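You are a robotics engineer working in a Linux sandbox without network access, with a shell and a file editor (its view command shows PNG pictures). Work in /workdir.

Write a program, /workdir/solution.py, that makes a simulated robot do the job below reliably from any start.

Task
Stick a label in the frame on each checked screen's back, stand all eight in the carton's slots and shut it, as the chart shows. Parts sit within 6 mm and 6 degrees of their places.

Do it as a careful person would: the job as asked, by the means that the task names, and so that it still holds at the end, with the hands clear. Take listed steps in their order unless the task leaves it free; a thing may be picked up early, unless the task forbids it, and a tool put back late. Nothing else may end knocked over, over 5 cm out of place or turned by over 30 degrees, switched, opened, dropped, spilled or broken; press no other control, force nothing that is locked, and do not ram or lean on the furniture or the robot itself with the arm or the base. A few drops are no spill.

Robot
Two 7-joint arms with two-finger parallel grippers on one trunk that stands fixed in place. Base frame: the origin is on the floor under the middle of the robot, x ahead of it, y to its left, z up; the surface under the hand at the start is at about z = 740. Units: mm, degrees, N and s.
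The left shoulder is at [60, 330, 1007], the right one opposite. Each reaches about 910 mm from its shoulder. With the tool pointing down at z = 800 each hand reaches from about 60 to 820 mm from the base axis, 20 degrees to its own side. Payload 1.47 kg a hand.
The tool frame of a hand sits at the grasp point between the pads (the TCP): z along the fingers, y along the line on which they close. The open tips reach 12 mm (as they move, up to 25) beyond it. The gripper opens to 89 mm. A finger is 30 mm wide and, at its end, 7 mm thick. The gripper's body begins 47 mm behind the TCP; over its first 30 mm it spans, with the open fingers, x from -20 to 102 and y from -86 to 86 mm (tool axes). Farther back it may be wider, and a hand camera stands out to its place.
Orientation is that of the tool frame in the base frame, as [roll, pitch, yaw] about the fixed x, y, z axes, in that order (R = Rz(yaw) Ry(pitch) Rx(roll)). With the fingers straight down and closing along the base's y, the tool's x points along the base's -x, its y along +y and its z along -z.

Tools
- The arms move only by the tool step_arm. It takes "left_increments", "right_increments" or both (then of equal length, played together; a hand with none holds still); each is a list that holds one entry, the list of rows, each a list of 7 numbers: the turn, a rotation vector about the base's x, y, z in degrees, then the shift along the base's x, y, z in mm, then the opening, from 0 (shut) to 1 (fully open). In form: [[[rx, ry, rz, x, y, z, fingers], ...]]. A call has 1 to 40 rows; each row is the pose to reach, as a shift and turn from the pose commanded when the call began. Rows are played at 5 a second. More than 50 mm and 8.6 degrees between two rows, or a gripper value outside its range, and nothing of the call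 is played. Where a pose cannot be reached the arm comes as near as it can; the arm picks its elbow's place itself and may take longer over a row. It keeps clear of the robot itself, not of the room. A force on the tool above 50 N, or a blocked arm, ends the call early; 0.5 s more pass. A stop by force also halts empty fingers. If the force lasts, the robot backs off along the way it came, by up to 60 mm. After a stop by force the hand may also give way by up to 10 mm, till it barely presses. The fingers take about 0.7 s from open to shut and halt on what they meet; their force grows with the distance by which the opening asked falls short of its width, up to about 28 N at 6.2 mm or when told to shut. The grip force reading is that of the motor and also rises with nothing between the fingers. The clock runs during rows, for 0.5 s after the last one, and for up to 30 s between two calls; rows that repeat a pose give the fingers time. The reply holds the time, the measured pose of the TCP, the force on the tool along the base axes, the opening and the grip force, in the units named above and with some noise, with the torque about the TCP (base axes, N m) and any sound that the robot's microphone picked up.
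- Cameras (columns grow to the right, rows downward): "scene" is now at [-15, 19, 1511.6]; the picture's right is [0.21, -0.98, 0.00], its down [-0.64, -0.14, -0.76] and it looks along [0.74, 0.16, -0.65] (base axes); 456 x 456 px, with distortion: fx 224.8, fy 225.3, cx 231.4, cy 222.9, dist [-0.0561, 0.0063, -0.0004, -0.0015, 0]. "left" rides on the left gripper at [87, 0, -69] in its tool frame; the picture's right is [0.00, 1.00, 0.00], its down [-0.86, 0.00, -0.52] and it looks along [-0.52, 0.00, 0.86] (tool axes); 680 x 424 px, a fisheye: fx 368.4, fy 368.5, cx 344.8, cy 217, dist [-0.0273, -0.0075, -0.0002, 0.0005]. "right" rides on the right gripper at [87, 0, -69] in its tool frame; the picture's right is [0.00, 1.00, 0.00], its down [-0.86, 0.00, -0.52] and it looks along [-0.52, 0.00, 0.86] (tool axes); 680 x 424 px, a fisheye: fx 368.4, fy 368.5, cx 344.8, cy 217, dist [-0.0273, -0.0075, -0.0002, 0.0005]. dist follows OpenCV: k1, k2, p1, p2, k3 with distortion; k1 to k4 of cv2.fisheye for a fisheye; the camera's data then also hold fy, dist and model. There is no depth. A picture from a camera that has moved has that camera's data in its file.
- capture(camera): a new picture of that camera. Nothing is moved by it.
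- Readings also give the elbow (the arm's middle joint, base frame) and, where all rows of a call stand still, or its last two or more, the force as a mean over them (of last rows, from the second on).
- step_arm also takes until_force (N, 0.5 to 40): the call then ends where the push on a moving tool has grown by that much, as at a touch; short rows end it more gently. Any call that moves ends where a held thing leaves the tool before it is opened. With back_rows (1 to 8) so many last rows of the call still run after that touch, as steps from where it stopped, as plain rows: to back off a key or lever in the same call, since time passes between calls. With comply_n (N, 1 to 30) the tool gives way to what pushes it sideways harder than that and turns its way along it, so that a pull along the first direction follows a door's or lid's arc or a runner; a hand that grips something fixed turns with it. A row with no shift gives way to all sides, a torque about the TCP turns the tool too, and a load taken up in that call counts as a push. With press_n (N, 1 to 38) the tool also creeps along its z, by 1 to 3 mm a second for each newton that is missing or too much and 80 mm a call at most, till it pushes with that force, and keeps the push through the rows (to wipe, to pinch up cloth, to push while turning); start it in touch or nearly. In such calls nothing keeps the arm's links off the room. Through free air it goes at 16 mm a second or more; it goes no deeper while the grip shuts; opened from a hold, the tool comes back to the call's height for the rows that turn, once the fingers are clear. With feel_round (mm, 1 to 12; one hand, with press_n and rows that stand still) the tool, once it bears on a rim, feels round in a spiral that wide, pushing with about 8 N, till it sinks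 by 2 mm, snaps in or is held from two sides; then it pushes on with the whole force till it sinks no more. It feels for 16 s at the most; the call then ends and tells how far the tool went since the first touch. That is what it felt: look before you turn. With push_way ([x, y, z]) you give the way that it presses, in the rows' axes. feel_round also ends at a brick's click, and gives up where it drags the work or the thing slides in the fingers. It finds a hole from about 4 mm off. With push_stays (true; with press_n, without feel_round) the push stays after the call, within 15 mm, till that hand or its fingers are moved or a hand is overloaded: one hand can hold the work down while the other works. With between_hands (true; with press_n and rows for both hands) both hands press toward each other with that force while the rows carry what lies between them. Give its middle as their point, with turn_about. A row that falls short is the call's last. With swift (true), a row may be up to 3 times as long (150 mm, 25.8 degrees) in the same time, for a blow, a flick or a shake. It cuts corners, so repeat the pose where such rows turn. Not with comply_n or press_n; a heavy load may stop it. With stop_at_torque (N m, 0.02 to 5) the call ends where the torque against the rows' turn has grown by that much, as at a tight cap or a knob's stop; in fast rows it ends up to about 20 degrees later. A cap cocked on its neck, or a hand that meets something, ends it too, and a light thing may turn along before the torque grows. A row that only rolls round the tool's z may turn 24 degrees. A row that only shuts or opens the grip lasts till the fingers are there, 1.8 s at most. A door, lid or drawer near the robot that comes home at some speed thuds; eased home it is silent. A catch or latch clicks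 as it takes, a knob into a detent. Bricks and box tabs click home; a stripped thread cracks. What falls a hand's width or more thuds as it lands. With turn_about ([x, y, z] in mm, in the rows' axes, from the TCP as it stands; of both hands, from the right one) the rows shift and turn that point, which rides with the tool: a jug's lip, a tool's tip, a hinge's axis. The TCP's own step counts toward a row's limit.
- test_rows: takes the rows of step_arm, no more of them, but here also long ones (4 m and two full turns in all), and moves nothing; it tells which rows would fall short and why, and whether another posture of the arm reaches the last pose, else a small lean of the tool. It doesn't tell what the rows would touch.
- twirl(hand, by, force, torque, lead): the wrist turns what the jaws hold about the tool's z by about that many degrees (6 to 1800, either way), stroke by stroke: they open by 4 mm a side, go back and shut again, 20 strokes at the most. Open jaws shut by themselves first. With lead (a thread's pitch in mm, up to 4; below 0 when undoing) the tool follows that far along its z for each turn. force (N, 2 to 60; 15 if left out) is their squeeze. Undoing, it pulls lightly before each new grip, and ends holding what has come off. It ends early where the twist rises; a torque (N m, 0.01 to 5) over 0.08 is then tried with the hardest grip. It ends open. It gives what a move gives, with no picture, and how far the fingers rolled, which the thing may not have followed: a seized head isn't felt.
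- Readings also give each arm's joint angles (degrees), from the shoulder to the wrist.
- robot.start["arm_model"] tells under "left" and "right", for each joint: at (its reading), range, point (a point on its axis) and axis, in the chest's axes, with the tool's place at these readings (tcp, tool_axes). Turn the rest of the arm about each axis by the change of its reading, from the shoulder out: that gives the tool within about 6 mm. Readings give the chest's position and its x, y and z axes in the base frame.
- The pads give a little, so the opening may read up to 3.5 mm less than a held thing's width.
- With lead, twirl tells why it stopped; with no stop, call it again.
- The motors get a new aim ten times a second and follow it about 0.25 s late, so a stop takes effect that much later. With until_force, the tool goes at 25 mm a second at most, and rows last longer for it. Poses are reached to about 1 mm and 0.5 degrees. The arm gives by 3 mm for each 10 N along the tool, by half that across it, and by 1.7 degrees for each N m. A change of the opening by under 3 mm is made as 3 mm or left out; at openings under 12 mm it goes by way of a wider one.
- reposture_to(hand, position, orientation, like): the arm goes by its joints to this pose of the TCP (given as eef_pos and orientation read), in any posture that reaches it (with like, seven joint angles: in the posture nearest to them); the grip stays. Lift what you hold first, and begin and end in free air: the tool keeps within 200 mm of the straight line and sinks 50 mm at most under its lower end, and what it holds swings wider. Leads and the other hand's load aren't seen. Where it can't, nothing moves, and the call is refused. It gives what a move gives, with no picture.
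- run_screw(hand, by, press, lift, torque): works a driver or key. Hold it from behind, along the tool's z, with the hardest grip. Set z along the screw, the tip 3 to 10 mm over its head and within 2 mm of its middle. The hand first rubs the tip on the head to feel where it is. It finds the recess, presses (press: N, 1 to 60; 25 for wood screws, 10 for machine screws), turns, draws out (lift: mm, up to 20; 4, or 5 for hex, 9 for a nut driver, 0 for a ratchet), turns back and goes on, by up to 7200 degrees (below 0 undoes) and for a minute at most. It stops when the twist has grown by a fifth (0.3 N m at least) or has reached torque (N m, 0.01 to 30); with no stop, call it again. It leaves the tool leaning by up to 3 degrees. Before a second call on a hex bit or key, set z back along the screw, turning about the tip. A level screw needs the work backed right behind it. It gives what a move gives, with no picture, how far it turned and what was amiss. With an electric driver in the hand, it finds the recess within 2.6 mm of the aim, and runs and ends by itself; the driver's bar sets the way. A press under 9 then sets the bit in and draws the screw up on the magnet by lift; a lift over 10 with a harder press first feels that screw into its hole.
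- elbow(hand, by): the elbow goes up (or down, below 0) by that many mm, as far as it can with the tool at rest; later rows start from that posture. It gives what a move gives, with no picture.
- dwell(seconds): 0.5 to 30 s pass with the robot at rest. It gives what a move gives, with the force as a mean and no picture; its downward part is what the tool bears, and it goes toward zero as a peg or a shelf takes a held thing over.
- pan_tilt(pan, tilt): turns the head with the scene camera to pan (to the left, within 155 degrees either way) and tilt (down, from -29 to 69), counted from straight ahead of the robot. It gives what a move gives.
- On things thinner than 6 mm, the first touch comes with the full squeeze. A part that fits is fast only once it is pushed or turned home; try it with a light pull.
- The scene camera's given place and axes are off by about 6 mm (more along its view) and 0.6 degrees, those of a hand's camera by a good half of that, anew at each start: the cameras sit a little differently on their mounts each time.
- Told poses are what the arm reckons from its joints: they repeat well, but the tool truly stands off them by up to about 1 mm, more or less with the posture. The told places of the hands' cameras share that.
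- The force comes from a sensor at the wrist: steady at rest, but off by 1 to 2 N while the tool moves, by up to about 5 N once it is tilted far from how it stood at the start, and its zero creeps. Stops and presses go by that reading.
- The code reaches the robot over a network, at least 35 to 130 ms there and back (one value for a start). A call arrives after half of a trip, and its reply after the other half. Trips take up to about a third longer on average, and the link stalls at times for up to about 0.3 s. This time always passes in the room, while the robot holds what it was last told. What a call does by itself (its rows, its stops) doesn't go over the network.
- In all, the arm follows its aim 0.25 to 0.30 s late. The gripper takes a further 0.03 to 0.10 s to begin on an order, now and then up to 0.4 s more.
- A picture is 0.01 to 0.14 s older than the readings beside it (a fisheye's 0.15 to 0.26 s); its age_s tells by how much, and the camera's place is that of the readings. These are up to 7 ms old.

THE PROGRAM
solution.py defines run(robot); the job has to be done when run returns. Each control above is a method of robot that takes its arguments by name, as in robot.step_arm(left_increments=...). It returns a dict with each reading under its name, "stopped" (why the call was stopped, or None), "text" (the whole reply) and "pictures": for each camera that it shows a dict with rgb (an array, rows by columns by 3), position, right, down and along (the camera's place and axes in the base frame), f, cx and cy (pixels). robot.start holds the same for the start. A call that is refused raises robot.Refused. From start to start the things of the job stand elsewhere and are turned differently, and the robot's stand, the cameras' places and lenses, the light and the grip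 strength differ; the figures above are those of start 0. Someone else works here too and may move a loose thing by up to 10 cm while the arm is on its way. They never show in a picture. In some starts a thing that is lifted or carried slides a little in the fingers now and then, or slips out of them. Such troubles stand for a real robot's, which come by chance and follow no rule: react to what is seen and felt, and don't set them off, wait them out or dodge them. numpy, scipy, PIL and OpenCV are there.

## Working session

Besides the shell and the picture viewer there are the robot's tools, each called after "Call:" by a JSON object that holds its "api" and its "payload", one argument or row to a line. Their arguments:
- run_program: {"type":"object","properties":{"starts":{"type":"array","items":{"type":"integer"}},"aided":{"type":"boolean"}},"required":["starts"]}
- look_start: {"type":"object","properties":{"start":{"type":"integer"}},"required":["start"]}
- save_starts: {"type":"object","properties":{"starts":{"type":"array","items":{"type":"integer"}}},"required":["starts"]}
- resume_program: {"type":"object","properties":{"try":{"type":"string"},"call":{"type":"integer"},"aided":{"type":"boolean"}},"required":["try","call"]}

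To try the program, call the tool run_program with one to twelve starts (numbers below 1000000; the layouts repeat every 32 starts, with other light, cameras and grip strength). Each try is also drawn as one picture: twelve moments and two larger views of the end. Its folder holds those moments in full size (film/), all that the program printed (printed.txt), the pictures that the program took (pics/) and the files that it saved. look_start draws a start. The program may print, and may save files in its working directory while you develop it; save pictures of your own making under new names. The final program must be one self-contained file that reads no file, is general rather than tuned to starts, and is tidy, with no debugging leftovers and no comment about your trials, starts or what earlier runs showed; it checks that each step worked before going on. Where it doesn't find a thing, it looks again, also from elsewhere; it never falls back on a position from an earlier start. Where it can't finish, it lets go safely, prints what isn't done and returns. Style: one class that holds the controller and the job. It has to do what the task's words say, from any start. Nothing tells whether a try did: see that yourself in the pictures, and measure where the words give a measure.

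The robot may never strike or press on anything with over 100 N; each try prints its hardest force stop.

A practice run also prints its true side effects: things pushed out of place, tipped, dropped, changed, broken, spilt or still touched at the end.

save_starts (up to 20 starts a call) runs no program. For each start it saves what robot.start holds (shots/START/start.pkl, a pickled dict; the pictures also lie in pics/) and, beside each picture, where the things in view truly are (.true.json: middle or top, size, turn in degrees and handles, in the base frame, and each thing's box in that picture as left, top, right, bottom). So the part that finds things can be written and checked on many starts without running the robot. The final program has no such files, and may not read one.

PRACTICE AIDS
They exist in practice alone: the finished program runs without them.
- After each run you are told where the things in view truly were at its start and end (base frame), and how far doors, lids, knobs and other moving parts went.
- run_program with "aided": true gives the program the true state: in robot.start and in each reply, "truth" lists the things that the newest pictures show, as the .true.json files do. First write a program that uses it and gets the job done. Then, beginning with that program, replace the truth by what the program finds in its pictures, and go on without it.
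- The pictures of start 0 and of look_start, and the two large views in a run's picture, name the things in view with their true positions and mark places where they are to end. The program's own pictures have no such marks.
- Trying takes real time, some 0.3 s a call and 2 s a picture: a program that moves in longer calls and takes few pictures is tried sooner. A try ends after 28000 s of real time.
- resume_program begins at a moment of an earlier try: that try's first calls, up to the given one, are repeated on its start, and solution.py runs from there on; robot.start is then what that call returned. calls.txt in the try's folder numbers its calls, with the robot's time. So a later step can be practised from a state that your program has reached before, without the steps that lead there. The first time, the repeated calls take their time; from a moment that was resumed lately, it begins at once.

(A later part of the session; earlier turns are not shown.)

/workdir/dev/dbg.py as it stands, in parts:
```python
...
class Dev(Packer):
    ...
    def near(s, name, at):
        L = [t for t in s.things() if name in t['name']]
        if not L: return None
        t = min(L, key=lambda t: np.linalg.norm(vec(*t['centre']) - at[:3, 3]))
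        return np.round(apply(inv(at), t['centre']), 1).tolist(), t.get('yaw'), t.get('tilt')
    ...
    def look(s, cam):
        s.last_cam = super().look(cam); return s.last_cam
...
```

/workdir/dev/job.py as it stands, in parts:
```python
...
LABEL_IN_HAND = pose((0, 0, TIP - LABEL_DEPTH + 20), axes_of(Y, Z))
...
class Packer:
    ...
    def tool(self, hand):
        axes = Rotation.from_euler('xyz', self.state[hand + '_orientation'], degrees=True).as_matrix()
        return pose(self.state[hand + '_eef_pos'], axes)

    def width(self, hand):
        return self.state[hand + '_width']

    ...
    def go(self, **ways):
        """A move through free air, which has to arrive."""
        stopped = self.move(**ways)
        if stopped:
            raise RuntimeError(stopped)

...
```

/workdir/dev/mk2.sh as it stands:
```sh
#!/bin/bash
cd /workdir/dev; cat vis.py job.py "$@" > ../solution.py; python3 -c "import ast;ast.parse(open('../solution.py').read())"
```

```bash
cd /workdir/dev; cat vis.py; cat dbg.py; cat x11.py; cat x12.py; cat vt.py
```

```text
import cv2
import numpy as np
from scipy.spatial.transform import Rotation

X, Y, Z = np.eye(3)


def vec(*a):
    return np.array(a, float)


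def sin(deg):
    return np.sin(np.radians(deg))


def cos(deg):
    return np.cos(np.radians(deg))


def turn(axis, deg=1.0):
    """Rotation matrix for deg degrees about axis."""
    return Rotation.from_rotvec(np.asarray(axis, float) * deg, degrees=True).as_matrix()


def turn_between(a, b):
    """Rotation vector (degrees, outer axes) that takes orientation a to b."""
    return Rotation.from_matrix(b @ a.T).as_rotvec(degrees=True)


def pose(at=(0, 0, 0), axes=np.eye(3)):
    """Homogeneous transform from a place and a rotation matrix."""
    m = np.eye(4)
    m[:3, :3], m[:3, 3] = axes, at
    return m


def apply(m, points):
    return np.asarray(points, float) @ m[:3, :3].T + m[:3, 3]


inv = np.linalg.inv


def project(cam, points):
    """Pixels at which base-frame points show in a picture."""
    c = apply(inv(cam['pose']), points)
    k = cam['dist']
    if cam['model'] == 'fisheye':
        r = np.hypot(c[..., 0], c[..., 1]) + 1e-9
        t = np.arctan2(r, c[..., 2])
        s = t * (1 + k[0] * t**2 + k[1] * t**4 + k[2] * t**6 + k[3] * t**8) / r
    else:
        depth = np.maximum(c[..., 2], 1e-3)
        r2 = np.minimum((c[..., 0]**2 + c[..., 1]**2) / depth**2, 4)
        s = (1 + k[0] * r2 + k[1] * r2**2) / depth
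    return np.stack([cam['cx'] + cam['f'] * c[..., 0] * s, cam['cy'] + cam['fy'] * c[..., 1] * s], -1)


def sample(image, uv):
    """Interpolated values of an image; NaN outside it."""
    flat = uv.reshape(-1, 2).astype(np.float32)
    pad = np.zeros((-len(flat) % 1000, 2), np.float32)
    values = cv2.remap(image, np.r_[flat, pad].reshape(-1, 1000, 2), None, cv2.INTER_LINEAR,
                       borderValue=(np.nan,) * 4)
    return values.reshape(-1, *image.shape[2:])[:len(flat)].reshape(*uv.shape[:-1], *image.shape[2:])


def channel(cam, weights=(1, 1, 1)):
    """A lightly smoothed mix of the picture's colours."""
    mix = cam['rgb'].astype(np.float32) @ np.float32(weights) / np.sum(weights)
    return cv2.GaussianBlur(mix.astype(np.float32), (0, 0), 0.7)


def edge(a, b, bright, step=2.0):
    """Model of a straight edge: rows of (point, direction, way to its brighter side)."""
    a, b = vec(*a), vec(*b)
    length = np.linalg.norm(b - a)
    n = max(2, round(length / step))
    return np.array([(a + (b - a) * (i + 0.5) / n, (b - a) / length, bright) for i in range(n)], float)


def in_picture(cam, model, where):
    """Pixels of a model's points, and the unit normals toward the brighter side."""
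    point, along, bright = model[:, 0], model[:, 1], model[:, 2]
    uv = project(cam, apply(where, point))
    tangent = project(cam, apply(where, point + 0.2 * along)) - uv
    normal = tangent[:, ::-1] * (1, -1) / (np.linalg.norm(tangent, axis=1, keepdims=True) + 1e-9)
    side = project(cam, apply(where, point + 0.2 * bright)) - uv
    return uv, normal * np.sign(np.sum(normal * side, 1, keepdims=True))


def scan(cam, image, model, where, shifts, gap=2.0):
    """How well the model's edges match the picture, for each shift in the model's axes."""
    _, normal = in_picture(cam, model, where)
    uv = project(cam, apply(where, model[None, :, 0] + shifts[:, None]))
    light, dark = sample(image, uv + gap * normal), sample(image, uv - gap * normal)
    return np.nan_to_num(np.clip((light - dark) / (light + dark + 10) / 0.08, -1, 1)).mean(1)


def search(cam, image, model, where, span, step=1.0, yaws=(0,)):
    """The best matching pose on a grid of shifts (within span) and turns about the model's z."""
    grid = np.meshgrid(*[np.arange(-s, s + step / 2, step) for s in span])
    shifts = np.stack(grid, -1).reshape(-1, 3)
    best = (-2, where)
    for yaw in yaws:
        turned = where @ pose(axes=turn(Z, yaw))
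        score = scan(cam, image, model, turned, shifts)
        if score.max() > best[0]:
            best = score.max(), turned @ pose(shifts[score.argmax()])
    return best[1]


def fit(views, model, where, spread, reach=5.0):
    """Refine a model's pose on the edges in one or more (picture, channel) views.

    spread: how far each of the three shifts and three turns may be off. Returns the
    pose and, for each point in each view, 1 if it lies on an edge, 0 if not, NaN if unseen.
    """
    spread = vec(*spread)
    x = np.zeros(6)

    def placed(x):
        return where @ pose(x[:3] * spread[:3], turn(x[3:] * spread[3:]))

    for r in (reach, reach, 3, 3, 2, 2):
        offsets = np.arange(-r - 1, r + 1.01, 0.5)
        slopes, misses, found = [], [], []
        for cam, image in views:
            uv, normal = in_picture(cam, model, placed(x))
            line = uv[:, None] + normal[:, None] * offsets[:, None]
            aside = normal[:, None, ::-1] * (1, -1)
            profile = sum(sample(image, line + k * aside) for k in (-1.2, 0, 1.2)) / 3
            seen = np.isfinite(profile).all(1)
            profile = np.nan_to_num(profile)
            rise = (profile[:, 2:] - profile[:, :-2]) / (profile.mean(1, keepdims=True) + 10)
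            k = 1 + (rise * np.exp(-(offsets[1:-1] / (2 * r))**2))[:, 1:-1].argmax(1)
            a, b, c = (rise[np.arange(len(k)), k + d] for d in (-1, 0, 1))
            misses.append(offsets[k + 1] + 0.25 * np.clip((a - c) / np.minimum(a - 2 * b + c, -1e-6), -2, 2))
            found.append(np.where(seen, np.clip(b / 0.04 - 0.5, 0, 1), np.nan))
            moved = [project(cam, apply(placed(x + 0.01 * d), model[:, 0])) - uv for d in np.eye(6)]
            slopes.append(np.sum(np.stack(moved, 1) * normal[:, None], 2) / 0.01)
        slope, miss, found = np.concatenate(slopes), np.concatenate(misses), np.concatenate(found)
        dx = np.zeros(6)
        for scale in (r, r / 2, r / 4, 0.5):
            weight = np.nan_to_num(found) / (1 + ((miss - slope @ dx) / scale)**2)**2
            dx = np.linalg.solve(slope.T @ (slope * weight[:, None]) + np.eye(6), slope.T @ (weight * miss) - x)
        x += dx
    return placed(x), np.where(np.isnan(found), np.nan, (found > 0.5) & (np.abs(miss - slope @ dx) < 1))


def share(on_edge):
    """The part of a model's points that were seen on an edge."""
    return np.nansum(on_edge) / len(on_edge)


def pattern(cam, points):
    """The print on a grid of points (rows, columns), free of shading along the rows."""
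    shades = np.log(np.nan_to_num(sample(channel(cam), project(cam, points))) + 10)
    shades -= shades.mean(-2, keepdims=True)
    return shades / (shades.std((-2, -1), keepdims=True) + 0.005)


def match(cam, points, wanted, where, span, yaw):
    """Find a flat pattern near a pose. Returns its pose and the correlation."""
    for step, across, yaws in ((1.0, span, np.arange(-yaw, yaw + 1, 3)), (0.25, 1, np.arange(-2.5, 2.6, 0.5))):
        line = np.arange(-across, across + step / 2, step)
        shifts = np.stack(np.meshgrid(line, line, [0]), -1).reshape(-1, 3)
        best = (-2, where)
        for angle in yaws:
            turned = where @ pose(axes=turn(Z, angle))
            score = (pattern(cam, apply(turned, points + shifts[:, None, None])) * wanted).mean((1, 2))
            if score.max() > best[0]:
                best = score.max(), turned @ pose(shifts[score.argmax()])
        where = best[1]
    return where, best[0]


def rectangle(x, y, half_x, half_y, inside=1, step=2.0, trim=1.5):
    """Edges of a rectangle in the plane z = 0 that is brighter (1) or darker (-1) than its ground."""
    a, b = half_x - trim, half_y - trim
    return np.concatenate(
        [edge((x + s * half_x, y - b, 0), (x + s * half_x, y + b, 0), -s * inside * X, step) for s in (1, -1)]
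        + [edge((x - a, y + s * half_y, 0), (x + a, y + s * half_y, 0), -s * inside * Y, step) for s in (1, -1)])


def moved(model, m):
    """An edge model carried along by a transform."""
    out = model @ m[:3, :3].T
    out[:, 0] += m[:3, 3]
    return out


import pickle, traceback, time, os
np.set_printoptions(suppress=True, linewidth=200)
def six(m): return np.round(np.r_[m[:3, 3], Rotation.from_matrix(m[:3, :3]).as_rotvec(degrees=True)], 1)
def sx(m, idx=(0, 1, 2, 3, 4, 5)): return '[' + ' '.join(f'{a:g}' for a in six(m)[list(idx)] + 0.0) + ']'
LOG = open('log.txt', 'a', buffering=1)
def log(*a): print(*a, file=LOG)
_fit, _match = fit, match
TRUTH = True
NUM = [0]; LAST = {}; LOW = {}
def low(name, v): LOW[name] = min(LOW.get(name, 9), round(float(v), 2))
def fit(views, model, where, spread, reach=5.0):
    w, ok = _fit(views, model, where, spread, reach)
    name = next((k for k, v in globals().items() if v is model), 'other')
    NUM[0] += 1; LAST[name] = w, share(ok); low(name, share(ok))
    pickle.dump(dict(cam=views[0][0], model=model, prior=where, pose=w, ok=ok), open(f'f{NUM[0]:03d}_{name}.pkl', 'wb'))
    log(f'  fit {NUM[0]} {name} {sx(w)} share {share(ok):.2f}')
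    return w, ok
def match(cam, points, shades, where, span, yaw):
    w, sc = _match(cam, points, shades, where, span, yaw)
    NUM[0] += 1; LAST['match'] = w, sc, inv(where) @ w; low('match', sc)
    pickle.dump(dict(cam=cam, points=points, shades=shades, prior=where, pose=w), open(f'f{NUM[0]:03d}_match.pkl', 'wb'))
    log(f'  match {NUM[0]} {sx(inv(where) @ w)} score {sc:.2f}')
    return w, sc
class Dev(Packer):
    errs = []
    def things(s):
        T = s.state.get('truth') or []
        return T['things'] if isinstance(T, dict) else T
    def near(s, name, at):
        L = [t for t in s.things() if name in t['name']]
        if not L: return None
        t = min(L, key=lambda t: np.linalg.norm(vec(*t['centre']) - at[:3, 3]))
        return np.round(apply(inv(at), t['centre']), 1).tolist(), t.get('yaw'), t.get('tilt')
    def q(s, h): return [round(a) for a in s.state[h + '_joint angles']]
    def heard(s):
        return [l[:90] for l in s.state['text'].split('\n') if not l.startswith(('left', 'right', 'clock', 'chest', 'head', 'stops so far'))]
    def who(s): return '/'.join(f.name for f in traceback.extract_stack() if f.name not in ('run', 'work', 'do_job', 'go', 'move', 'play', 'who', '<module>', 'reposture') and 'solution' in f.filename)
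    def play(s, plan, options):
        r = super().play(plan, options)
        if (r and not ('changed by' in r and 'lower_screen' in s.who() and s.tool('left')[2, 3] < 837 and abs(s.held[2, 0]) < .05)) or [h for h in s.heard() if not h.startswith('stopped')]:
            m = f"!! t={s.state['clock']:.0f} k={s.packed} {s.who()} {(r or '').replace('stopped in row', 'row').replace('the force on the tool', 'F')[:52]} {[h for h in s.heard() if not h.startswith('stopped')]} w {s.width('left')} {s.width('right')} at {[s.state[h + '_eef_pos'] for h in plan]}"
            print(m); log(m)
        for h in plan:
            log(f"t={s.state['clock']:.1f} {s.who()} {h} {s.state[h + '_eef_pos']} err {sx(inv(plan[h][-1][0]) @ s.tool(h))} F {s.force(h)} w {s.width(h)} q {s.q(h)}")
        return r
    def reposture(s, h, goal, like):
        try: super().reposture(h, goal, like)
        finally:
            log(f"t={s.state['clock']:.1f} {s.who()} repost {h} err {sx(inv(goal) @ s.tool(h))} {s.q(h)}")
            if s.heard(): print('!! repost', s.who(), s.heard())
    def look(s, cam):
        s.last_cam = super().look(cam); return s.last_cam
    def keep(s, name):
        NUM[0] += 1
        c = dict(s.last_cam); c['tools'] = {h: s.tool(h) for h in HANDS}; c['carton'] = s.carton
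        pickle.dump(c, open(f's{NUM[0]:03d}_{name}.pkl', 'wb'))
    def snap(s, cam, name):
        s.look(cam); s.keep(name)
    def save(s, name):
        pickle.dump({k: v for k, v in s.__dict__.items() if k not in ('robot', 'state', 'last_cam')}, open(f'state_{name}.pkl', 'wb'))
        log(f"STATE {name} t={s.state['clock']:.1f}")
    def inspect_label(s):
        s.off = super().inspect_label(); s.offsc = LAST['match'][1]; return s.off
    def inspect_screen(s):
        r = super().inspect_screen()
        sh, sw = s.slide(); log(f'  slide {sh:.1f} {sw:.1f} {sx(inv(s.as_gripped) @ s.held, (0, 1, 5))}')
        if (sh > 4.5 or sw > 5) and 'secure' in s.who(): print(f"!! t={s.state['clock']:.0f} k={s.packed} {s.who()} slide {sx(inv(s.as_gripped) @ s.held, (0, 1, 5))}")
        return r
    def pick_label(s, k):
        s.save(f'cycle{k}'); super().pick_label(k)
    def stick_label(s, k):
        super().stick_label(k)
        log(f"LABEL {k} lean {np.degrees(np.arcsin(abs(s.as_gripped[2, 0]))):.0f} held {sx(inv(s.as_gripped) @ s.held, (0, 1, 5))} inhand {sx(s.off, (0, 1, 5))} {s.offsc:.2f} -> label {sx(LAST['match'][2], (0, 1, 5))} {LAST['match'][1]:.2f}")
        s.errs.append(sx(LAST['match'][2], (0, 1, 5)))
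    def lay_label(s, place, offset):
        s.place, s.trace = place, [f'd{LABEL_DEPTH - offset[0, 3]:.1f}']
        super().lay_label(place, offset)
        log('X', *s.trace); s.rounds.append(str(sum(t.startswith('T') for t in s.trace) - 1))
    rounds = []
    def push(s, hand, way, force, most, step=1.5):
        F0 = s.force(hand)
        r = super().push(hand, way, force, most, step)
        if 'lay_label' in s.who():
            tip = apply(inv(s.place) @ s.tool('right'), (0, 0, 23.2)); m = ''
            if s.things() and TRUTH:
                s.look('right'); c, yaw, t = s.near('label', s.place); m = f' t{t} far{c[0] + 20 * cos(t):.1f}'
            s.trace.append(f"{'T' if r > 1.2 else 'n'} F{(s.force(hand) - F0)[2]:.1f} z{tip[2]:.1f} w{s.width(hand)}{m} |")
        return r
    def fold_flaps(s):
        s.save('flaps'); super().fold_flaps()
    def shut_lid(s):
        s.save('lid'); super().shut_lid()
    def flap_is_in(s, h, side):
        r = super().flap_is_in(h, side); s.keep(f'flap_{h}'); log('FLAP', h, r)
        if not r: print('!! flap', h)
        return r
    def lid_is_shut(s):
        r = super().lid_is_shut(); s.keep('lid'); log('LID', r)
        if not r: print('!! lid not shut')
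        return r
    def report(s):
        print('labels', ' '.join(s.errs), 'rounds', ''.join(s.rounds)); print('low', LOW, f"t={s.state['clock']:.0f}"); super().report()
def run(robot):
    Dev(robot).work()
class Exp(Dev):
    def work(self):
        self.opening['left'] = 16; self.opening['right'] = 0
        def st():
            self.look('right'); hand = self.tool('right') @ LABEL_IN_HAND
            c, yaw, t = self.near('label', hand)
            return f'w{self.width("right")} t{t} {c} y{yaw + 90:.0f};'
        print(st())
        for g in (5, 6, 7, 7, 8, 8, 8):
            self.go(right=[g], rest=2); a = st()
            self.go(right=[0], rest=2); print(g, a, st())
def run(robot):
    Exp(robot).work()
class Exp(Dev):
    def press_label(self, place):
        if 'lay_label' in self.who(): return super().press_label(place)
        base = place @ pose((2, 1, 0))
        rng = np.random.default_rng(self.packed)
        def st():
            self.look('right'); c, yaw, t = self.near('label', base)
            s, ys, _ = self.near('checked screen', base)
            return t, f't{t}[{c[0] - s[0]:.0f} {c[1] - s[1] - 8:.0f} y{(yaw - ys + 90) % 180 - 90:.0f}]'
        def at(z, x=0, y=0): return (base @ pose((x - 2, y - 1, TIP + z), pitched(90)), 14)
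        out = [st()[1]]
        self.go(right=[at(5)], rest=1)
        for i in range(6):
            way = []
            for j in range(20):
                low = -2.5 + rng.normal(0, 0.4); x, y = rng.normal(0, 1, 2)
                way += [at(5, x, y), at(1, x, y)] + [at(low, x, y)] * 4 + [at(1, x, y), at(5, x, y)]
            self.go(right=way, mm=6, rest=2)
            t, m = st(); out.append(m)
            if t > 3:
                self.go(right=[at(-3)], mm=3, rest=3)
                for z in (-1.5, 0, 1.5, 3, 5):
                    self.go(right=[at(z)], mm=1, rest=3)
                out.append('rec ' + st()[1])
        log('Y', self.packed, *out)
    def fold_flaps(self): raise RuntimeError('enough')
    def let_go(self): pass
def run(robot):
    Exp(robot).work()
import sys; sys.path.insert(0,'/workdir/dev')
from vis import *
import pickle, glob
from PIL import Image, ImageDraw
def cam_of(p):
    c=dict(p); c['pose']=pose(p['position'],np.array([p['right'],p['down'],p['along']]).T); return c
def tool_of(r,h): return pose(r[h+'_eef_pos'],Rotation.from_euler('xyz',r[h+'_orientation'],degrees=True).as_matrix())
def start(i): return pickle.load(open(f'/workdir/shots/{i}/start.pkl','rb'))
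def snap(run,name): return cam_of(pickle.load(open(glob.glob(f'/workdir/runs/{run}*/snap_{name}.pkl')[0],'rb')))
def draw(cam,items,box=None,s=2,g=0.7,pad=25):
    P=[project(cam,apply(w,m[:,0])) for m,w,*_ in items]
    H,W=cam['rgb'].shape[:2]
    if box is None:
        A=np.concatenate(P); box=(max(0,int(A[:,0].min()-pad)),max(0,int(A[:,1].min()-pad)),min(W,int(A[:,0].max()+pad)),min(H,int(A[:,1].max()+pad)))
    im=Image.fromarray((255*(cam['rgb']/255.)**g).astype('uint8')).crop(box); im=im.resize((int(im.width*s),int(im.height*s)),Image.LANCZOS); d=ImageDraw.Draw(im)
    for uv,it in zip(P,items):
        ok=it[2] if len(it)>2 else np.ones(len(uv))
        for (u,v),o in zip(uv,ok):
            u,v=(u+.5-box[0])*s,(v+.5-box[1])*s
            d.ellipse([u-1,v-1,u+1,v+1],fill=(0,255,0) if o==1 else (255,0,0))
    return im.rotate(180) if cam['model']=='fisheye' else im
def stack(ims,cols=1,out='out'):
    ims=[Image.fromarray(i) if isinstance(i,np.ndarray) else i for i in ims]
    w=max(i.width for i in ims);h=max(i.height for i in ims)
    W=Image.new('RGB',(w*cols,h*((len(ims)+cols-1)//cols)))
    for i,m in enumerate(ims): W.paste(m,((i%cols)*w,(i//cols)*h))
    W.save(f'/workdir/pics/{out}.png')
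def six(m): return np.round(np.r_[m[:3,3],Rotation.from_matrix(m[:3,:3]).as_rotvec(degrees=True)],2)
np.set_printoptions(suppress=True,linewidth=200)
def finger_model0(w,zt=12,a=15,t=7.5,b=15):
    m=[]
    for s in (1,-1):
        i,o=s*w/2,s*(w/2+t)
        m+=[edge((a,i+s*2.2,zt),(a,o-s*.8,zt),Z,.4),edge((a,o,zt-1),(a,o,zt-10),s*Y,.8),edge((b-3,i,zt),(-b+3,i,zt),-s*Y,2),edge((-b,i,zt-3),(-b,i,zt-30),-s*Y,2.5)]
    return np.concatenate(m)
_off={}
def offset(st,h,zt=12):
    if (st,h) not in _off:
        s=start(st); c=cam_of(s['pictures'][h]); T=tool_of(s,h); im=channel(c)
        m=finger_model0(s[h+'_width'],zt); w=search(c,im,m,T,(8,7,10),1); w,ok=fit([(c,im)],m,w,(4,4,4,.4,.4,.4)); _off[st,h]=inv(T)@w
    return _off[st,h]
def fixed(c,T,off):
    c=dict(c); c['pose']=T@inv(off)@inv(T)@c['pose']; return c
def csnap(run,st,h,name):
    c=snap(f'{run}_start{st}',name); return fixed(c,tool_of(c['readings'],h),offset(st,h))
def cstart(st,h):
    s=start(st); return fixed(cam_of(s['pictures'][h]),tool_of(s,h),offset(st,h))
PAD={0:(460,150),1:(360,150),2:(410,50),6:(410,50),10:(410,50),3:(460,100),11:(460,100),4:(410,-50),5:(510,150),7:(410,100),8:(410,0),9:(460,50),15:(460,50),12:(360,100),13:(510,0),14:(410,150)}
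def shifted(m,d):
    m=m.copy(); m[:,0]+=d; return m
def ortho(c,where,ur,vr,s,g=0.7):
    U,W=np.meshgrid(np.arange(ur[0],ur[1],1/s),np.arange(vr[0],vr[1],1/s))
    m=project(c,apply(where,np.stack([U,W,0*U],-1))).astype('float32')
    im=cv2.remap(c['rgb'],m[...,0],m[...,1],cv2.INTER_CUBIC)
    im=Image.fromarray((255*(im/255.)**g).astype('uint8'));d=ImageDraw.Draw(im,'RGBA')
    for a in range(int(np.ceil(ur[0]/10))*10,int(ur[1]),10):
        d.line([((a-ur[0])*s,0),((a-ur[0])*s,im.height)],fill=(0,255,0,50));d.text(((a-ur[0])*s+1,0),str(a),fill=(255,255,0))
    for a in range(int(np.ceil(vr[0]/10))*10,int(vr[1]),10):
        d.line([(0,(a-vr[0])*s),(im.width,(a-vr[0])*s)],fill=(0,255,0,50));d.text((0,(a-vr[0])*s+1),str(a),fill=(255,255,0))
    return im
def F(run,n): return pickle.load(open(glob.glob(f'/workdir/runs/{run}/f{n:03d}_*.pkl')[0],'rb'))
exec(open('/workdir/dev/job.py').read())
```

```bash
cd /workdir/runs; ls | tail -30; cat 039_start7/calls.txt | head -40 | cut -c1-220; head -50 039_start7/log.txt | cut -c1-220
```

```text
036_start45
037_start3
037_start36
037_start7
038_start4
038_start7
039_start36
039_start39
039_start4
039_start7
040_start36
040_start4
041_start4
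042_start4
043_start4
044_start4
045_start4
046_start4
047_start4
048_start4
049_start4
050_start4
051_start4
052_start4
053_start4
053_start7
054_start7
055_start7
056_start7
057_start7
1 0.1 s capture
2 2.1 s step_arm
3 2.2 s capture
4 3.8 s step_arm
5 4.0 s capture
6 5.6 s step_arm
7 8.6 s reposture_to
8 10.0 s step_arm
9 10.1 s capture
10 12.2 s step_arm
11 14.9 s step_arm
12 16.4 s step_arm
13 18.5 s step_arm
14 20.7 s reposture_to
15 22.8 s step_arm
16 22.9 s capture
17 24.6 s step_arm
18 26.5 s step_arm
19 27.7 s step_arm
20 29.8 s step_arm
21 31.7 s reposture_to
22 36.5 s step_arm
23 38.8 s step_arm
24 39.0 s capture
25 39.4 s capture
26 41.8 s step_arm
27 43.5 s step_arm
28 44.7 s step_arm
29 47.0 s step_arm
30 48.9 s step_arm
31 50.3 s step_arm
32 51.8 s step_arm
33 53.3 s step_arm
34 54.7 s step_arm
35 56.2 s step_arm
36 57.6 s step_arm
37 57.8 s capture
38 59.4 s step_arm
39 60.9 s step_arm
40 62.4 s step_arm
  fit 1 MAT [404.8 97.9 740 0 0 0.2] share 1.00
t=2.1 survey left [392.0, 317.6, 1022.9] err [0.1 -0.2 0.1 -0.1 0 -0.1] F [ 0.3   0.41 -0.11] w 88.8 q [31, -32, -23, 134, -12, 76, -166]
  fit 2 other [391.4 318.4 1017.5 -1 179.9 -0.3] share 1.00
  fit 3 MAT [406.2 100.7 740 0 0 -0.2] share 0.70
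  fit 4 RACK_ROW [506.9 378.7 783 0 0 -0.1] share 0.61
t=3.8 survey right [370.1, -130.1, 1055.8] err [0.2 -1 -0.3 0 0 -0.2] F [-0.66  0.01  0.21] w 88.8 q [80, -29, -38, 123, -17, 81, -131]
  fit 5 other [366.2 -133.3 1061.1 -0.4 179.9 -0.2] share 1.00
  fit 6 MAT [410.7 98.5 740 0 0 -0.3] share 1.00
  fit 7 LABEL_ROW [485.7 -190.9 815.5 0 0 -0.2] share 0.99
t=5.6  left [392.0, 317.4, 1023.0] err [0.1 -0.4 0 -0.1 0 -0.1] F [0.04 0.04 0.06] w 16.1 q [31, -32, -23, 134, -12, 76, -166]
t=5.6  right [370.3, -130.1, 1055.8] err [0 -1 -0.3 0 0 -0.2] F [0.04 0.07 0.15] w 23.5 q [80, -29, -38, 123, -17, 81, -131]
STATE cycle0 t=5.6
t=8.6 pick_label/pick_label repost right err [0.1 0.1 0.2 -0.1 0.1 0.2] [66, -68, -64, 162, -101, 52, -21]
t=10.0 pick_label/pick_label right [451.7, -302.2, 875.8] err [0.6 -0.2 -0.6 -0.1 0.1 0] F [-0.58  1.36 -1.58] w 23.5 q [68, -66, -78, 166, -120, 50, -12]
  fit 8 LABEL [487.4 -302.8 815.5 0 0 -0.4] share 0.98
t=12.2 pick_label/pick_label right [453.5, -302.7, 833.9] err [-0.1 -0.6 -0.7 -0.1 0.2 -0.1] F [-0.9  1.5 -0.9] w 23.5 q [73, -65, -89, 165, -132, 50, -6]
t=14.9 pick_label/pick_label right [467.8, -302.3, 854.8] err [0.3 -0.2 0.2 0.2 -0.2 -0.1] F [-0.7  1.3 -1.1] w 23.5 q [74, -65, -85, 162, -126, 51, -8]
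t=16.4 pick_label/pick_label right [467.9, -302.3, 854.8] err [0.3 -0.1 0.3 0.2 -0.2 -0.1] F [-0.69  1.21 -1.14] w 0.5 q [74, -65, -85, 162, -126, 51, -8]
t=18.5 pick_label/pick_label right [468.0, -302.2, 945.9] err [0.4 0.7 0.1 0.2 -0.2 -0.1] F [-0.6  1.2 -0.8] w 0.5 q [67, -68, -64, 161, -101, 53, -21]
t=20.7 pick_screen repost left err [-0.2 -0.8 -0.3 -0.3 0 -0.1] [-5, -12, -2, 124, 0, 68, -96]
t=22.8 pick_screen left [335.9, 369.2, 882.5] err [-0.1 0.9 0.5 0.3 -0.1 0.1] F [-0.01  0.01 -0.18] w 16.1 q [-5, -33, -3, 161, -2, 51, -97]
  fit 9 SCREEN_TOP [402.8 377.7 783 69.3 -69.9 -69.3] share 0.63
t=24.6 pick_screen left [402.9, 337.1, 855.9] err [0.7 0.8 -0.5 0.3 -0.1 0] F [0.1 0.1 0.2] w 16.1 q [-2, -15, 0, 153, 0, 41, -92]
t=26.5 pick_screen left [403.4, 338.1, 829.4] err [-0.3 0.3 1 0.3 -0.1 0] F [-0.1  0.   0.3] w 16.1 q [-2, -10, 0, 154, 0, 36, -92]
t=27.7 pick_screen left [403.6, 338.1, 829.7] err [-0.3 0.1 0.7 -0.1 0 0] F [-0.09  0.    0.48] w 2.9 q [-2, -10, 0, 154, 0, 36, -92]
t=29.8 pick_screen left [403.7, 338.4, 929.6] err [-0.6 0 0.8 0 0 0] F [-0.2  0.  -0.5] w 2.9 q [-1, -22, 0, 146, 0, 56, -92]
t=31.7 present repost right err [0.1 -0.3 0 0.1 -0.1 -0.1] [112, -42, -48, 140, -78, 72, 6]
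t=36.5 present left [470.0, -21.0, 927.5] err [0.3 -1 -0.4 0.1 -0.2 0.1] F [-0.7  0.4 -1.4] w 2.9 q [-5, 24, 22, 129, 99, 75, -64]
t=38.8 stick_label/stick_label/secure_screen/inspect_screen/inspect_screen/face_off right [454.5, -59.4, 1013.4] err [0 -0.2 0.1 -0.1 0.2 0] F [-0.1  -0.05  0.36] w 0.5 q [137, -43, -79, 106, -42, 85, -24]
  fit 10 SCREEN [429 -67 929.6 0.2 -0.2 -0.6] share 0.83
  slide 0.2 0.4 [-0.4 0.3 -0.4]
  match 11 [-0.5 -1 0 0 0 -1] score 0.93
t=41.8 stick_label/stick_label/lay_label/lay_label right [408.4, -59.3, 981.6] err [0.1 0.3 -0.4 -0.2 0.2 0.1] F [-0.4  1.4 -1.1] w 0.5 q [109, -38, -51, 146, -83, 65, 14]
t=43.5 stick_label/stick_label/lay_label/lay_label right [409.0, -60.0, 968.7] err [-0.7 -0.1 0.9 -0.1 0.2 0.1] F [-0.9  1.3 -0.8] w 0.5 q [110, -37, -53, 147, -84, 63, 16]
t=44.7 stick_label/stick_label/lay_label/lay_label right [409.0, -59.9, 968.9] err [-0.6 0 0.7 0.4 0.1 0.1] F [-0.73  1.45 -0.96] w 24.0 q [110, -37, -53, 147, -84, 63, 15]
t=47.0 stick_label/stick_label/lay_label/lay_label right [418.6, -59.1, 963.2] err [0.3 0.3 -0.1 0.3 0.1 0] F [0.1 0.4 0.1] w 24.0 q [122, -41, -68, 130, -55, 68, -11]
t=48.9 stick_label/stick_label/lay_label/lay_label right [423.0, -60.0, 960.0] err [-0.5 0.1 0.4 0 -0.2 0] F [-0.14  0.    0.37] w 24.0 q [131, -43, -78, 119, -43, 76, -20]
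t=50.3 stick_label/stick_label/lay_label/lay_label/push/push right [422.9, -60.0, 959.0] err [-0.6 0.3 0.4 0 -0.2 0] F [-0.01 -0.03  0.48] w 24.0 q [131, -43, -78, 119, -43, 75, -20]
t=51.8 stick_label/stick_label/lay_label/lay_label/push/push right [422.9, -59.8, 957.9] err [-0.4 0.5 0.5 0 -0.2 0] F [-0.01 -0.05  0.34] w 24.0 q [131, -43, -78, 119, -43, 75, -20]
t=53.3 stick_label/stick_label/lay_label/lay_label/push/push right [421.9, -60.0, 956.9] err [-0.6 -0.2 0.4 0 -0.2 0] F [-0.12  0.02  0.23] w 24.0 q [131, -43, -78, 120, -43, 75, -20]
t=54.7 stick_label/stick_label/lay_label/lay_label/push/push right [421.7, -60.1, 955.9] err [-0.7 -0.2 0.3 0 -0.2 0] F [-0.08  0.13  0.36] w 24.0 q [131, -43, -78, 120, -43, 75, -20]
t=56.2 stick_label/stick_label/lay_label/lay_label/push/push right [421.9, -60.1, 954.6] err [-0.7 0.3 0.5 0 -0.2 -0.1] F [-0.03  0.18  0.41] w 24.0 q [131, -43, -78, 120, -43, 75, -20]
t=57.6 stick_label/stick_label/lay_label/lay_label/push/push right [422.0, -60.1, 954.6] err [-0.7 0.5 0.2 0 -0.2 0] F [0.   0.19 0.4 ] w 24.0 q [131, -43, -78, 120, -43, 75, -20]
t=59.4 stick_label/stick_label/lay_label/lay_label/press_label right [412.9, -60.2, 956.9] err [-0.5 0.4 0.5 0.1 0.1 0] F [-0.18  0.12  0.29] w 13.9 q [130, -43, -77, 120, -43, 76, -19]
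t=60.9 stick_label/stick_label/lay_label/lay_label/press_label/push/push right [412.9, -60.4, 956.0] err [-0.7 0.4 -0.1 0.1 0.1 0] F [0.   0.07 0.35] w 13.9 q [130, -43, -77, 121, -43, 76, -19]
t=62.4 stick_label/stick_label/lay_label/lay_label/press_label/push/push right [413.1, -60.1, 954.2] err [-0.4 0.6 0.2 0.1 0.1 0] F [0.14 0.16 1.01] w 13.9 q [131, -43, -77, 121, -43, 76, -18]
t=63.9 stick_label/stick_label/lay_label/lay_label/press_label/push/push right [412.4, -60.1, 953.3] err [-0.4 -0.1 -0.4 0 0.1 0] F [0.5  0.08 2.24] w 13.9 q [130, -43, -77, 121, -44, 76, -18]
t=65.4 stick_label/stick_label/lay_label/lay_label/press_label/push/push right [412.7, -59.8, 952.6] err [-0.1 0.2 -0.9 0 0.2 0] F [ 0.24 -0.38  3.77] w 13.9 q [130, -43, -77, 121, -44, 75, -18]
t=66.8 stick_label/stick_label/lay_label/lay_label/press_label/push/push right [412.9, -59.7, 952.4] err [0 0.4 -1.4 0 0.2 0] F [-0.07 -0.82  4.6 ] w 13.9 q [131, -43, -77, 121, -44, 75, -18]
t=68.3 stick_label/stick_label/lay_label/lay_label/press_label/push/push right [412.8, -59.7, 952.4] err [0 0.3 -1.9 0 0.2 0] F [-0.14 -1.    4.75] w 13.9 q [131, -43, -77, 121, -44, 75, -18]
```

```bash
cd /workdir/dev; cat > x11.py <<'EOF'
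class Exp(Dev):
    def work(self):
        self.opening['left'] = 0; self.opening['right'] = 0
        def st():
            self.look('right'); hand = self.tool('right') @ LABEL_IN_HAND
            c, yaw, t = self.near('label', hand)
            return f'w{self.width("right")} t{t} {c} y{yaw + 90:.0f};'
        print(st())
        for g in (8, 8):
            self.go(right=[g], rest=2); a = st()
            self.go(right=[0], rest=2); print(g, a, st())
def run(robot):
    Exp(robot).work()
EOF
./mk2.sh dbg.py x11.py
```

```text
(no output)
```

Call:
{"api": "resume_program", "payload": {
  "try": "039_start7",
  "call": 21,
  "aided": true
}}

```text
start 7: the program ran to its end; ended at 38 s after 9 calls; force stops 0; side effects: lcd is still touched; lcd label is still touched; picture: runs/058_start7/film.png
truly, at the start (base frame, mm): checked screen middle [405.0, 380.0, 783.0], turned 0.0 degrees; stock label middle [487.0, -78.0, 815.0], turned -90.0 degrees; checked screen middle [435.0, 380.0, 783.0], turned 0.0 degrees; stock label middle [487.0, -110.0, 815.0], turned -90.0 degrees; checked screen middle [465.0, 380.0, 783.0], turned 0.0 degrees; stock label middle [487.0, -142.0, 815.0], turned -90.0 degrees; checked screen middle [495.0, 380.0, 783.0], turned 0.0 degrees; stock label middle [487.0, -174.0, 815.0], turned -90.0 degrees; checked screen middle [525.0, 380.0, 783.0], turned 0.0 degrees; stock label middle [487.0, -206.0, 815.0], turned -90.0 degrees; checked screen middle [555.0, 380.0, 783.0], turned 0.0 degrees; stock label middle [487.0, -238.0, 815.0], turned -90.0 degrees; checked screen middle [585.0, 380.0, 783.0], turned 0.0 degrees; stock label middle [487.0, -270.0, 815.0], turned -90.0 degrees; checked screen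 middle [615.0, 380.0, 783.0], turned 0.0 degrees; stock label middle [487.0, -302.0, 815.0], turned -90.0 degrees
truly, at the end (base frame, mm): checked screen middle [405.0, 380.0, 883.0], turned -6.0 degrees; stock label middle [487.0, -78.0, 815.0], turned -90.0 degrees; checked screen middle [435.0, 380.0, 783.0], turned 0.0 degrees; stock label middle [487.0, -110.0, 815.0], turned -90.0 degrees; checked screen middle [465.0, 380.0, 783.0], turned 0.0 degrees; stock label middle [487.0, -142.0, 815.0], turned -90.0 degrees; checked screen middle [495.0, 380.0, 783.0], turned 0.0 degrees; stock label middle [487.0, -174.0, 815.0], turned -90.0 degrees; checked screen middle [525.0, 380.0, 783.0], turned 0.0 degrees; stock label middle [487.0, -206.0, 815.0], turned -90.0 degrees; checked screen middle [555.0, 380.0, 783.0], turned 0.0 degrees; stock label middle [487.0, -238.0, 815.0], turned -90.0 degrees; checked screen middle [585.0, 380.0, 783.0], turned 0.0 degrees; stock label middle [487.0, -270.0, 815.0], turned -90.0 degrees; checked screen middle [615.0, 380.0, 783.0], turned 0.0 degrees; stock label middle [445.0, -62.0, 1009.0], turned -96.0 degrees
w0.5 t45 [-1.4, 0.0, -0.2] y-1;
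8 w7.9 t45 [-0.5, -1.1, -3.6] y-3; w0.5 t45 [-1.2, -1.1, -0.1] y-3;
8 w7.9 t45 [-0.5, -2.1, -3.6] y-5; w0.5 t45 [0.2, -2.1, -0.1] y-6;
```

Call:
{"api": "resume_program", "payload": {
  "try": "039_start7",
  "call": 23,
  "aided": true
}}

```text
start 7: the program ran to its end; ended at 45 s after 9 calls; force stops 0; side effects: lcd is still touched; picture: runs/059_start7/film.png
truly, at the start (base frame, mm): checked screen middle [405.0, 380.0, 783.0], turned 0.0 degrees; stock label middle [487.0, -78.0, 815.0], turned -90.0 degrees; checked screen middle [435.0, 380.0, 783.0], turned 0.0 degrees; stock label middle [487.0, -110.0, 815.0], turned -90.0 degrees; checked screen middle [465.0, 380.0, 783.0], turned 0.0 degrees; stock label middle [487.0, -142.0, 815.0], turned -90.0 degrees; checked screen middle [495.0, 380.0, 783.0], turned 0.0 degrees; stock label middle [487.0, -174.0, 815.0], turned -90.0 degrees; checked screen middle [525.0, 380.0, 783.0], turned 0.0 degrees; stock label middle [487.0, -206.0, 815.0], turned -90.0 degrees; checked screen middle [555.0, 380.0, 783.0], turned 0.0 degrees; stock label middle [487.0, -238.0, 815.0], turned -90.0 degrees; checked screen middle [585.0, 380.0, 783.0], turned 0.0 degrees; stock label middle [487.0, -270.0, 815.0], turned -90.0 degrees; checked screen middle [615.0, 380.0, 783.0], turned 0.0 degrees; stock label middle [487.0, -302.0, 815.0], turned -90.0 degrees
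truly, at the end (base frame, mm): checked screen middle [429.0, -67.0, 927.0], turned -90.0 degrees; checked screen middle [435.0, 380.0, 783.0], turned 0.0 degrees; checked screen middle [465.0, 380.0, 783.0], turned 0.0 degrees; stock label middle [487.0, -142.0, 815.0], turned -90.0 degrees; checked screen middle [495.0, 380.0, 783.0], turned 0.0 degrees; stock label middle [487.0, -174.0, 815.0], turned -90.0 degrees; checked screen middle [525.0, 380.0, 783.0], turned 0.0 degrees; stock label middle [487.0, -206.0, 815.0], turned -90.0 degrees; checked screen middle [555.0, 380.0, 783.0], turned 0.0 degrees; stock label middle [487.0, -238.0, 815.0], turned -90.0 degrees; checked screen middle [585.0, 380.0, 783.0], turned 0.0 degrees; stock label middle [487.0, -270.0, 815.0], turned -90.0 degrees; checked screen middle [615.0, 380.0, 783.0], turned 0.0 degrees; stock label middle [476.0, -72.0, 929.0], turned -126.0 degrees; slotted screen carton right dust flap middle [554.0, -3.0, 837.0], turned to 142.0 degrees (shut 0.0, open 150.0); slotted screen carton lid middle [650.0, 100.0, 887.0], turned to 112.0 degrees (shut 0.0, open 175.0)
truly, parts that move: slotted screen carton right dust flap turns from 0 (shut) to 150 (open) degrees: 142 at the start, 142 to 142 on the way, 142 at the end; slotted screen carton lid turns from 0 (shut) to 175 (open) degrees: 112 at the start, 112 to 112 on the way, 112 at the end
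w0.5 t90 [-1.6, 0.3, -0.6] y0;
8 w7.7 t50 [-3.5, -2.7, 10.4] y-8; w0.5 t90 [-0.6, -0.7, -0.6] y0;
8 w7.9 t0 [48.5, -12.9, 21.4] y-36; w0.0 t0 [48.4, -12.9, 21.4] y-36;
```

Call:
{"api": "resume_program", "payload": {
  "try": "039_start7",
  "call": 22,
  "aided": true
}}

```text
start 7: the program ran to its end; ended at 43 s after 9 calls; force stops 0; side effects: lcd is still touched; lcd label is still touched; picture: runs/060_start7/film.png
truly, at the start (base frame, mm): checked screen middle [405.0, 380.0, 783.0], turned 0.0 degrees; stock label middle [487.0, -78.0, 815.0], turned -90.0 degrees; checked screen middle [435.0, 380.0, 783.0], turned 0.0 degrees; stock label middle [487.0, -110.0, 815.0], turned -90.0 degrees; checked screen middle [465.0, 380.0, 783.0], turned 0.0 degrees; stock label middle [487.0, -142.0, 815.0], turned -90.0 degrees; checked screen middle [495.0, 380.0, 783.0], turned 0.0 degrees; stock label middle [487.0, -174.0, 815.0], turned -90.0 degrees; checked screen middle [525.0, 380.0, 783.0], turned 0.0 degrees; stock label middle [487.0, -206.0, 815.0], turned -90.0 degrees; checked screen middle [555.0, 380.0, 783.0], turned 0.0 degrees; stock label middle [487.0, -238.0, 815.0], turned -90.0 degrees; checked screen middle [585.0, 380.0, 783.0], turned 0.0 degrees; stock label middle [487.0, -270.0, 815.0], turned -90.0 degrees; checked screen middle [615.0, 380.0, 783.0], turned 0.0 degrees; stock label middle [487.0, -302.0, 815.0], turned -90.0 degrees
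truly, at the end (base frame, mm): checked screen middle [430.0, -67.0, 928.0], turned -90.0 degrees; checked screen middle [435.0, 380.0, 783.0], turned 0.0 degrees; checked screen middle [465.0, 380.0, 783.0], turned 0.0 degrees; stock label middle [487.0, -142.0, 815.0], turned -90.0 degrees; checked screen middle [495.0, 380.0, 783.0], turned 0.0 degrees; stock label middle [487.0, -174.0, 815.0], turned -90.0 degrees; checked screen middle [525.0, 380.0, 783.0], turned 0.0 degrees; stock label middle [487.0, -206.0, 815.0], turned -90.0 degrees; checked screen middle [555.0, 380.0, 783.0], turned 0.0 degrees; stock label middle [487.0, -238.0, 815.0], turned -90.0 degrees; checked screen middle [585.0, 380.0, 783.0], turned 0.0 degrees; stock label middle [487.0, -270.0, 815.0], turned -90.0 degrees; checked screen middle [615.0, 380.0, 783.0], turned 0.0 degrees; slotted screen carton right dust flap middle [554.0, -3.0, 837.0], turned to 142.0 degrees (shut 0.0, open 150.0); slotted screen carton lid middle [650.0, 100.0, 887.0], turned to 112.0 degrees (shut 0.0, open 175.0); slotted screen carton middle [555.0, 100.0, 781.0], turned -90.0 degrees
truly, parts that move: slotted screen carton right dust flap turns from 0 (shut) to 150 (open) degrees: 142 at the start, 142 to 142 on the way, 142 at the end; slotted screen carton lid turns from 0 (shut) to 175 (open) degrees: 112 at the start, 112 to 112 on the way, 112 at the end
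w0.5 t45 [-1.3, -0.1, -0.3] y-1;
8 w7.9 t45 [-0.6, -1.0, -3.7] y-2; w0.5 t45 [-1.3, -1.1, -0.2] y-3;
8 w7.9 t45 [-0.6, -2.0, -3.7] y-4; w0.5 t45 [0.1, -2.0, -0.1] y-4;
```

```bash
cd /workdir/runs; for d in 03[0-9]_start* 040_start*; do echo "== $d $(grep -c '^LABEL' $d/log.txt) labels; slides: $(grep -c '^!!' $d/log.txt) $(grep -h ' slide \[' $d/printed.txt | wc -l)"; grep '^LABEL' $d/log.txt | sed -E 's/.*held (\[[^]]*\]) inhand (\[[^]]*\]).*/\2/' | tr '\n' ' '; echo; done 2>/dev/null | cut -c1-200
```

```text
== 030_start1 8 labels; slides: 0 5
[-1.8 -2 0] [-1.8 -2 -0.5] [0.8 -0.5 1] [0.5 -1 1] [-0.7 -0.5 1] [0.5 0 1] [-0.5 -0.5 -1] [-0.7 0.2 -0.5] 
== 030_start14 4 labels; slides: 6 0
[0.3 -0.5 2.5] [-0.2 -0.5 2] [0.3 0.2 -0.5] [0 0.2 1.5] 
== 031_start5 0 labels; slides: 0 0

== 032_start4 0 labels; slides: 0 0

== 033_start4 0 labels; slides: 0 0

== 034_start4 0 labels; slides: 0 0

== 035_start4 0 labels; slides: 2 0

== 036_start14 8 labels; slides: 3 6
[0.7 0 0] [-0.5 0.5 0.5] [-0.5 -0.2 0.5] [0.8 -0.3 1] [0.3 -0.8 -0.5] [0.2 0 0.5] [-0.5 -1 0.5] [0.5 0 1.5] 
== 036_start34 8 labels; slides: 5 8
[-0.5 -3 -0.5] [-0.4 -3 -3] [-1.2 -1 -1] [-0.2 -1.3 0.5] [-0.7 -0.5 1] [-0.2 -1 1.5] [0.3 -1.7 -2] [-0.8 -0.7 0] 
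== 036_start4 8 labels; slides: 2 2
[-1 -1 0] [-1 -0.2 1.5] [-1.5 -0.7 -2] [-1.4 -1.8 1] [-1.1 -1.7 -2.5] [0.3 0.8 2.5] [-0.5 -1 0] [-0.5 0.2 2] 
== 036_start45 8 labels; slides: 0 2
[-0.4 2.5 1] [0.8 -1 0] [0.5 0.3 0.5] [-0.5 0.5 1.5] [-0.2 -0.3 0.5] [-0.2 0 0.5] [0.8 -1.3 0.5] [-0.2 -0.5 0] 
== 037_start3 8 labels; slides: 0 0
[-1.2 1.1 -3.5] [-0.7 0.5 1] [0 -0.8 -2] [0 -0.7 -3] [-0.5 0.2 0] [-0.2 -0.7 -2] [0 -0.5 -2.5] [-0.5 -0.2 -2] 
== 037_start36 8 labels; slides: 1 0
[-1.2 0.7 1] [-1.5 0.3 -0.5] [-1.2 -1.7 -1] [-1 -1 0.5] [-1 -0.5 -2] [-0.2 -0.8 0] [0 -1.2 1.5] [-0.5 0 0] 
== 037_start7 8 labels; slides: 1 0
[0.8 -1 2] [-0.5 0.8 0.5] [-0.3 0.8 -0.5] [-0.3 0.2 2.5] [0.3 -0.8 -1.5] [0.6 0.7 -0.5] [0.7 0.3 1] [-0.5 -0.8 -0.5] 
== 038_start4 4 labels; slides: 0 0
[-0.5 -0.5 2] [-1.8 -1.7 -3] [-1.3 0.2 0.5] [-0.8 -1 1.5] 
== 038_start7 4 labels; slides: 1 0
[1 -0.2 1.5] [0 -0.8 -2.5] [0 1 1] [-0.1 1.2 1.5] 
== 039_start36 8 labels; slides: 4 0
[-0.8 1.2 2] [-1.3 0.2 0.5] [-2.5 -1 0] [-2.4 -1.9 -3] [-2.2 -1 -0.5] [-1.5 0.3 -1] [-0.5 -1 0] [0.2 -1 -3] 
== 039_start39 8 labels; slides: 1 2
[0.2 -5 -3] [-0.5 -0.7 -0.5] [1 0.1 5] [-1 -1.5 0] [-0.5 -1.3 0] [1.3 -1.5 1.5] [1.3 -1.8 -2.5] [0.2 -1 1] 
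== 039_start4 7 labels; slides: 2 0
[-0.8 -1 -2.5] [-1.8 0.2 2.5] [-0.7 -1.2 1] [-0.8 0 0.5] [-0.5 -0.8 1.5] [-1.2 0 1] [-0.8 0.3 1] 
== 039_start7 0 labels; slides: 0 0

== 040_start36 4 labels; slides: 2 0
[-2.3 -0.4 -2.5] [0 -1.8 -2] [-1.2 0.7 0.5] [-0.7 -0.2 0.5] 
== 040_start4 4 labels; slides: 2 1
[-1.2 -0.5 0.5] [-1.3 1.4 0.5] [-1.4 -1.1 2] [-0.8 -0.2 -1] 
```

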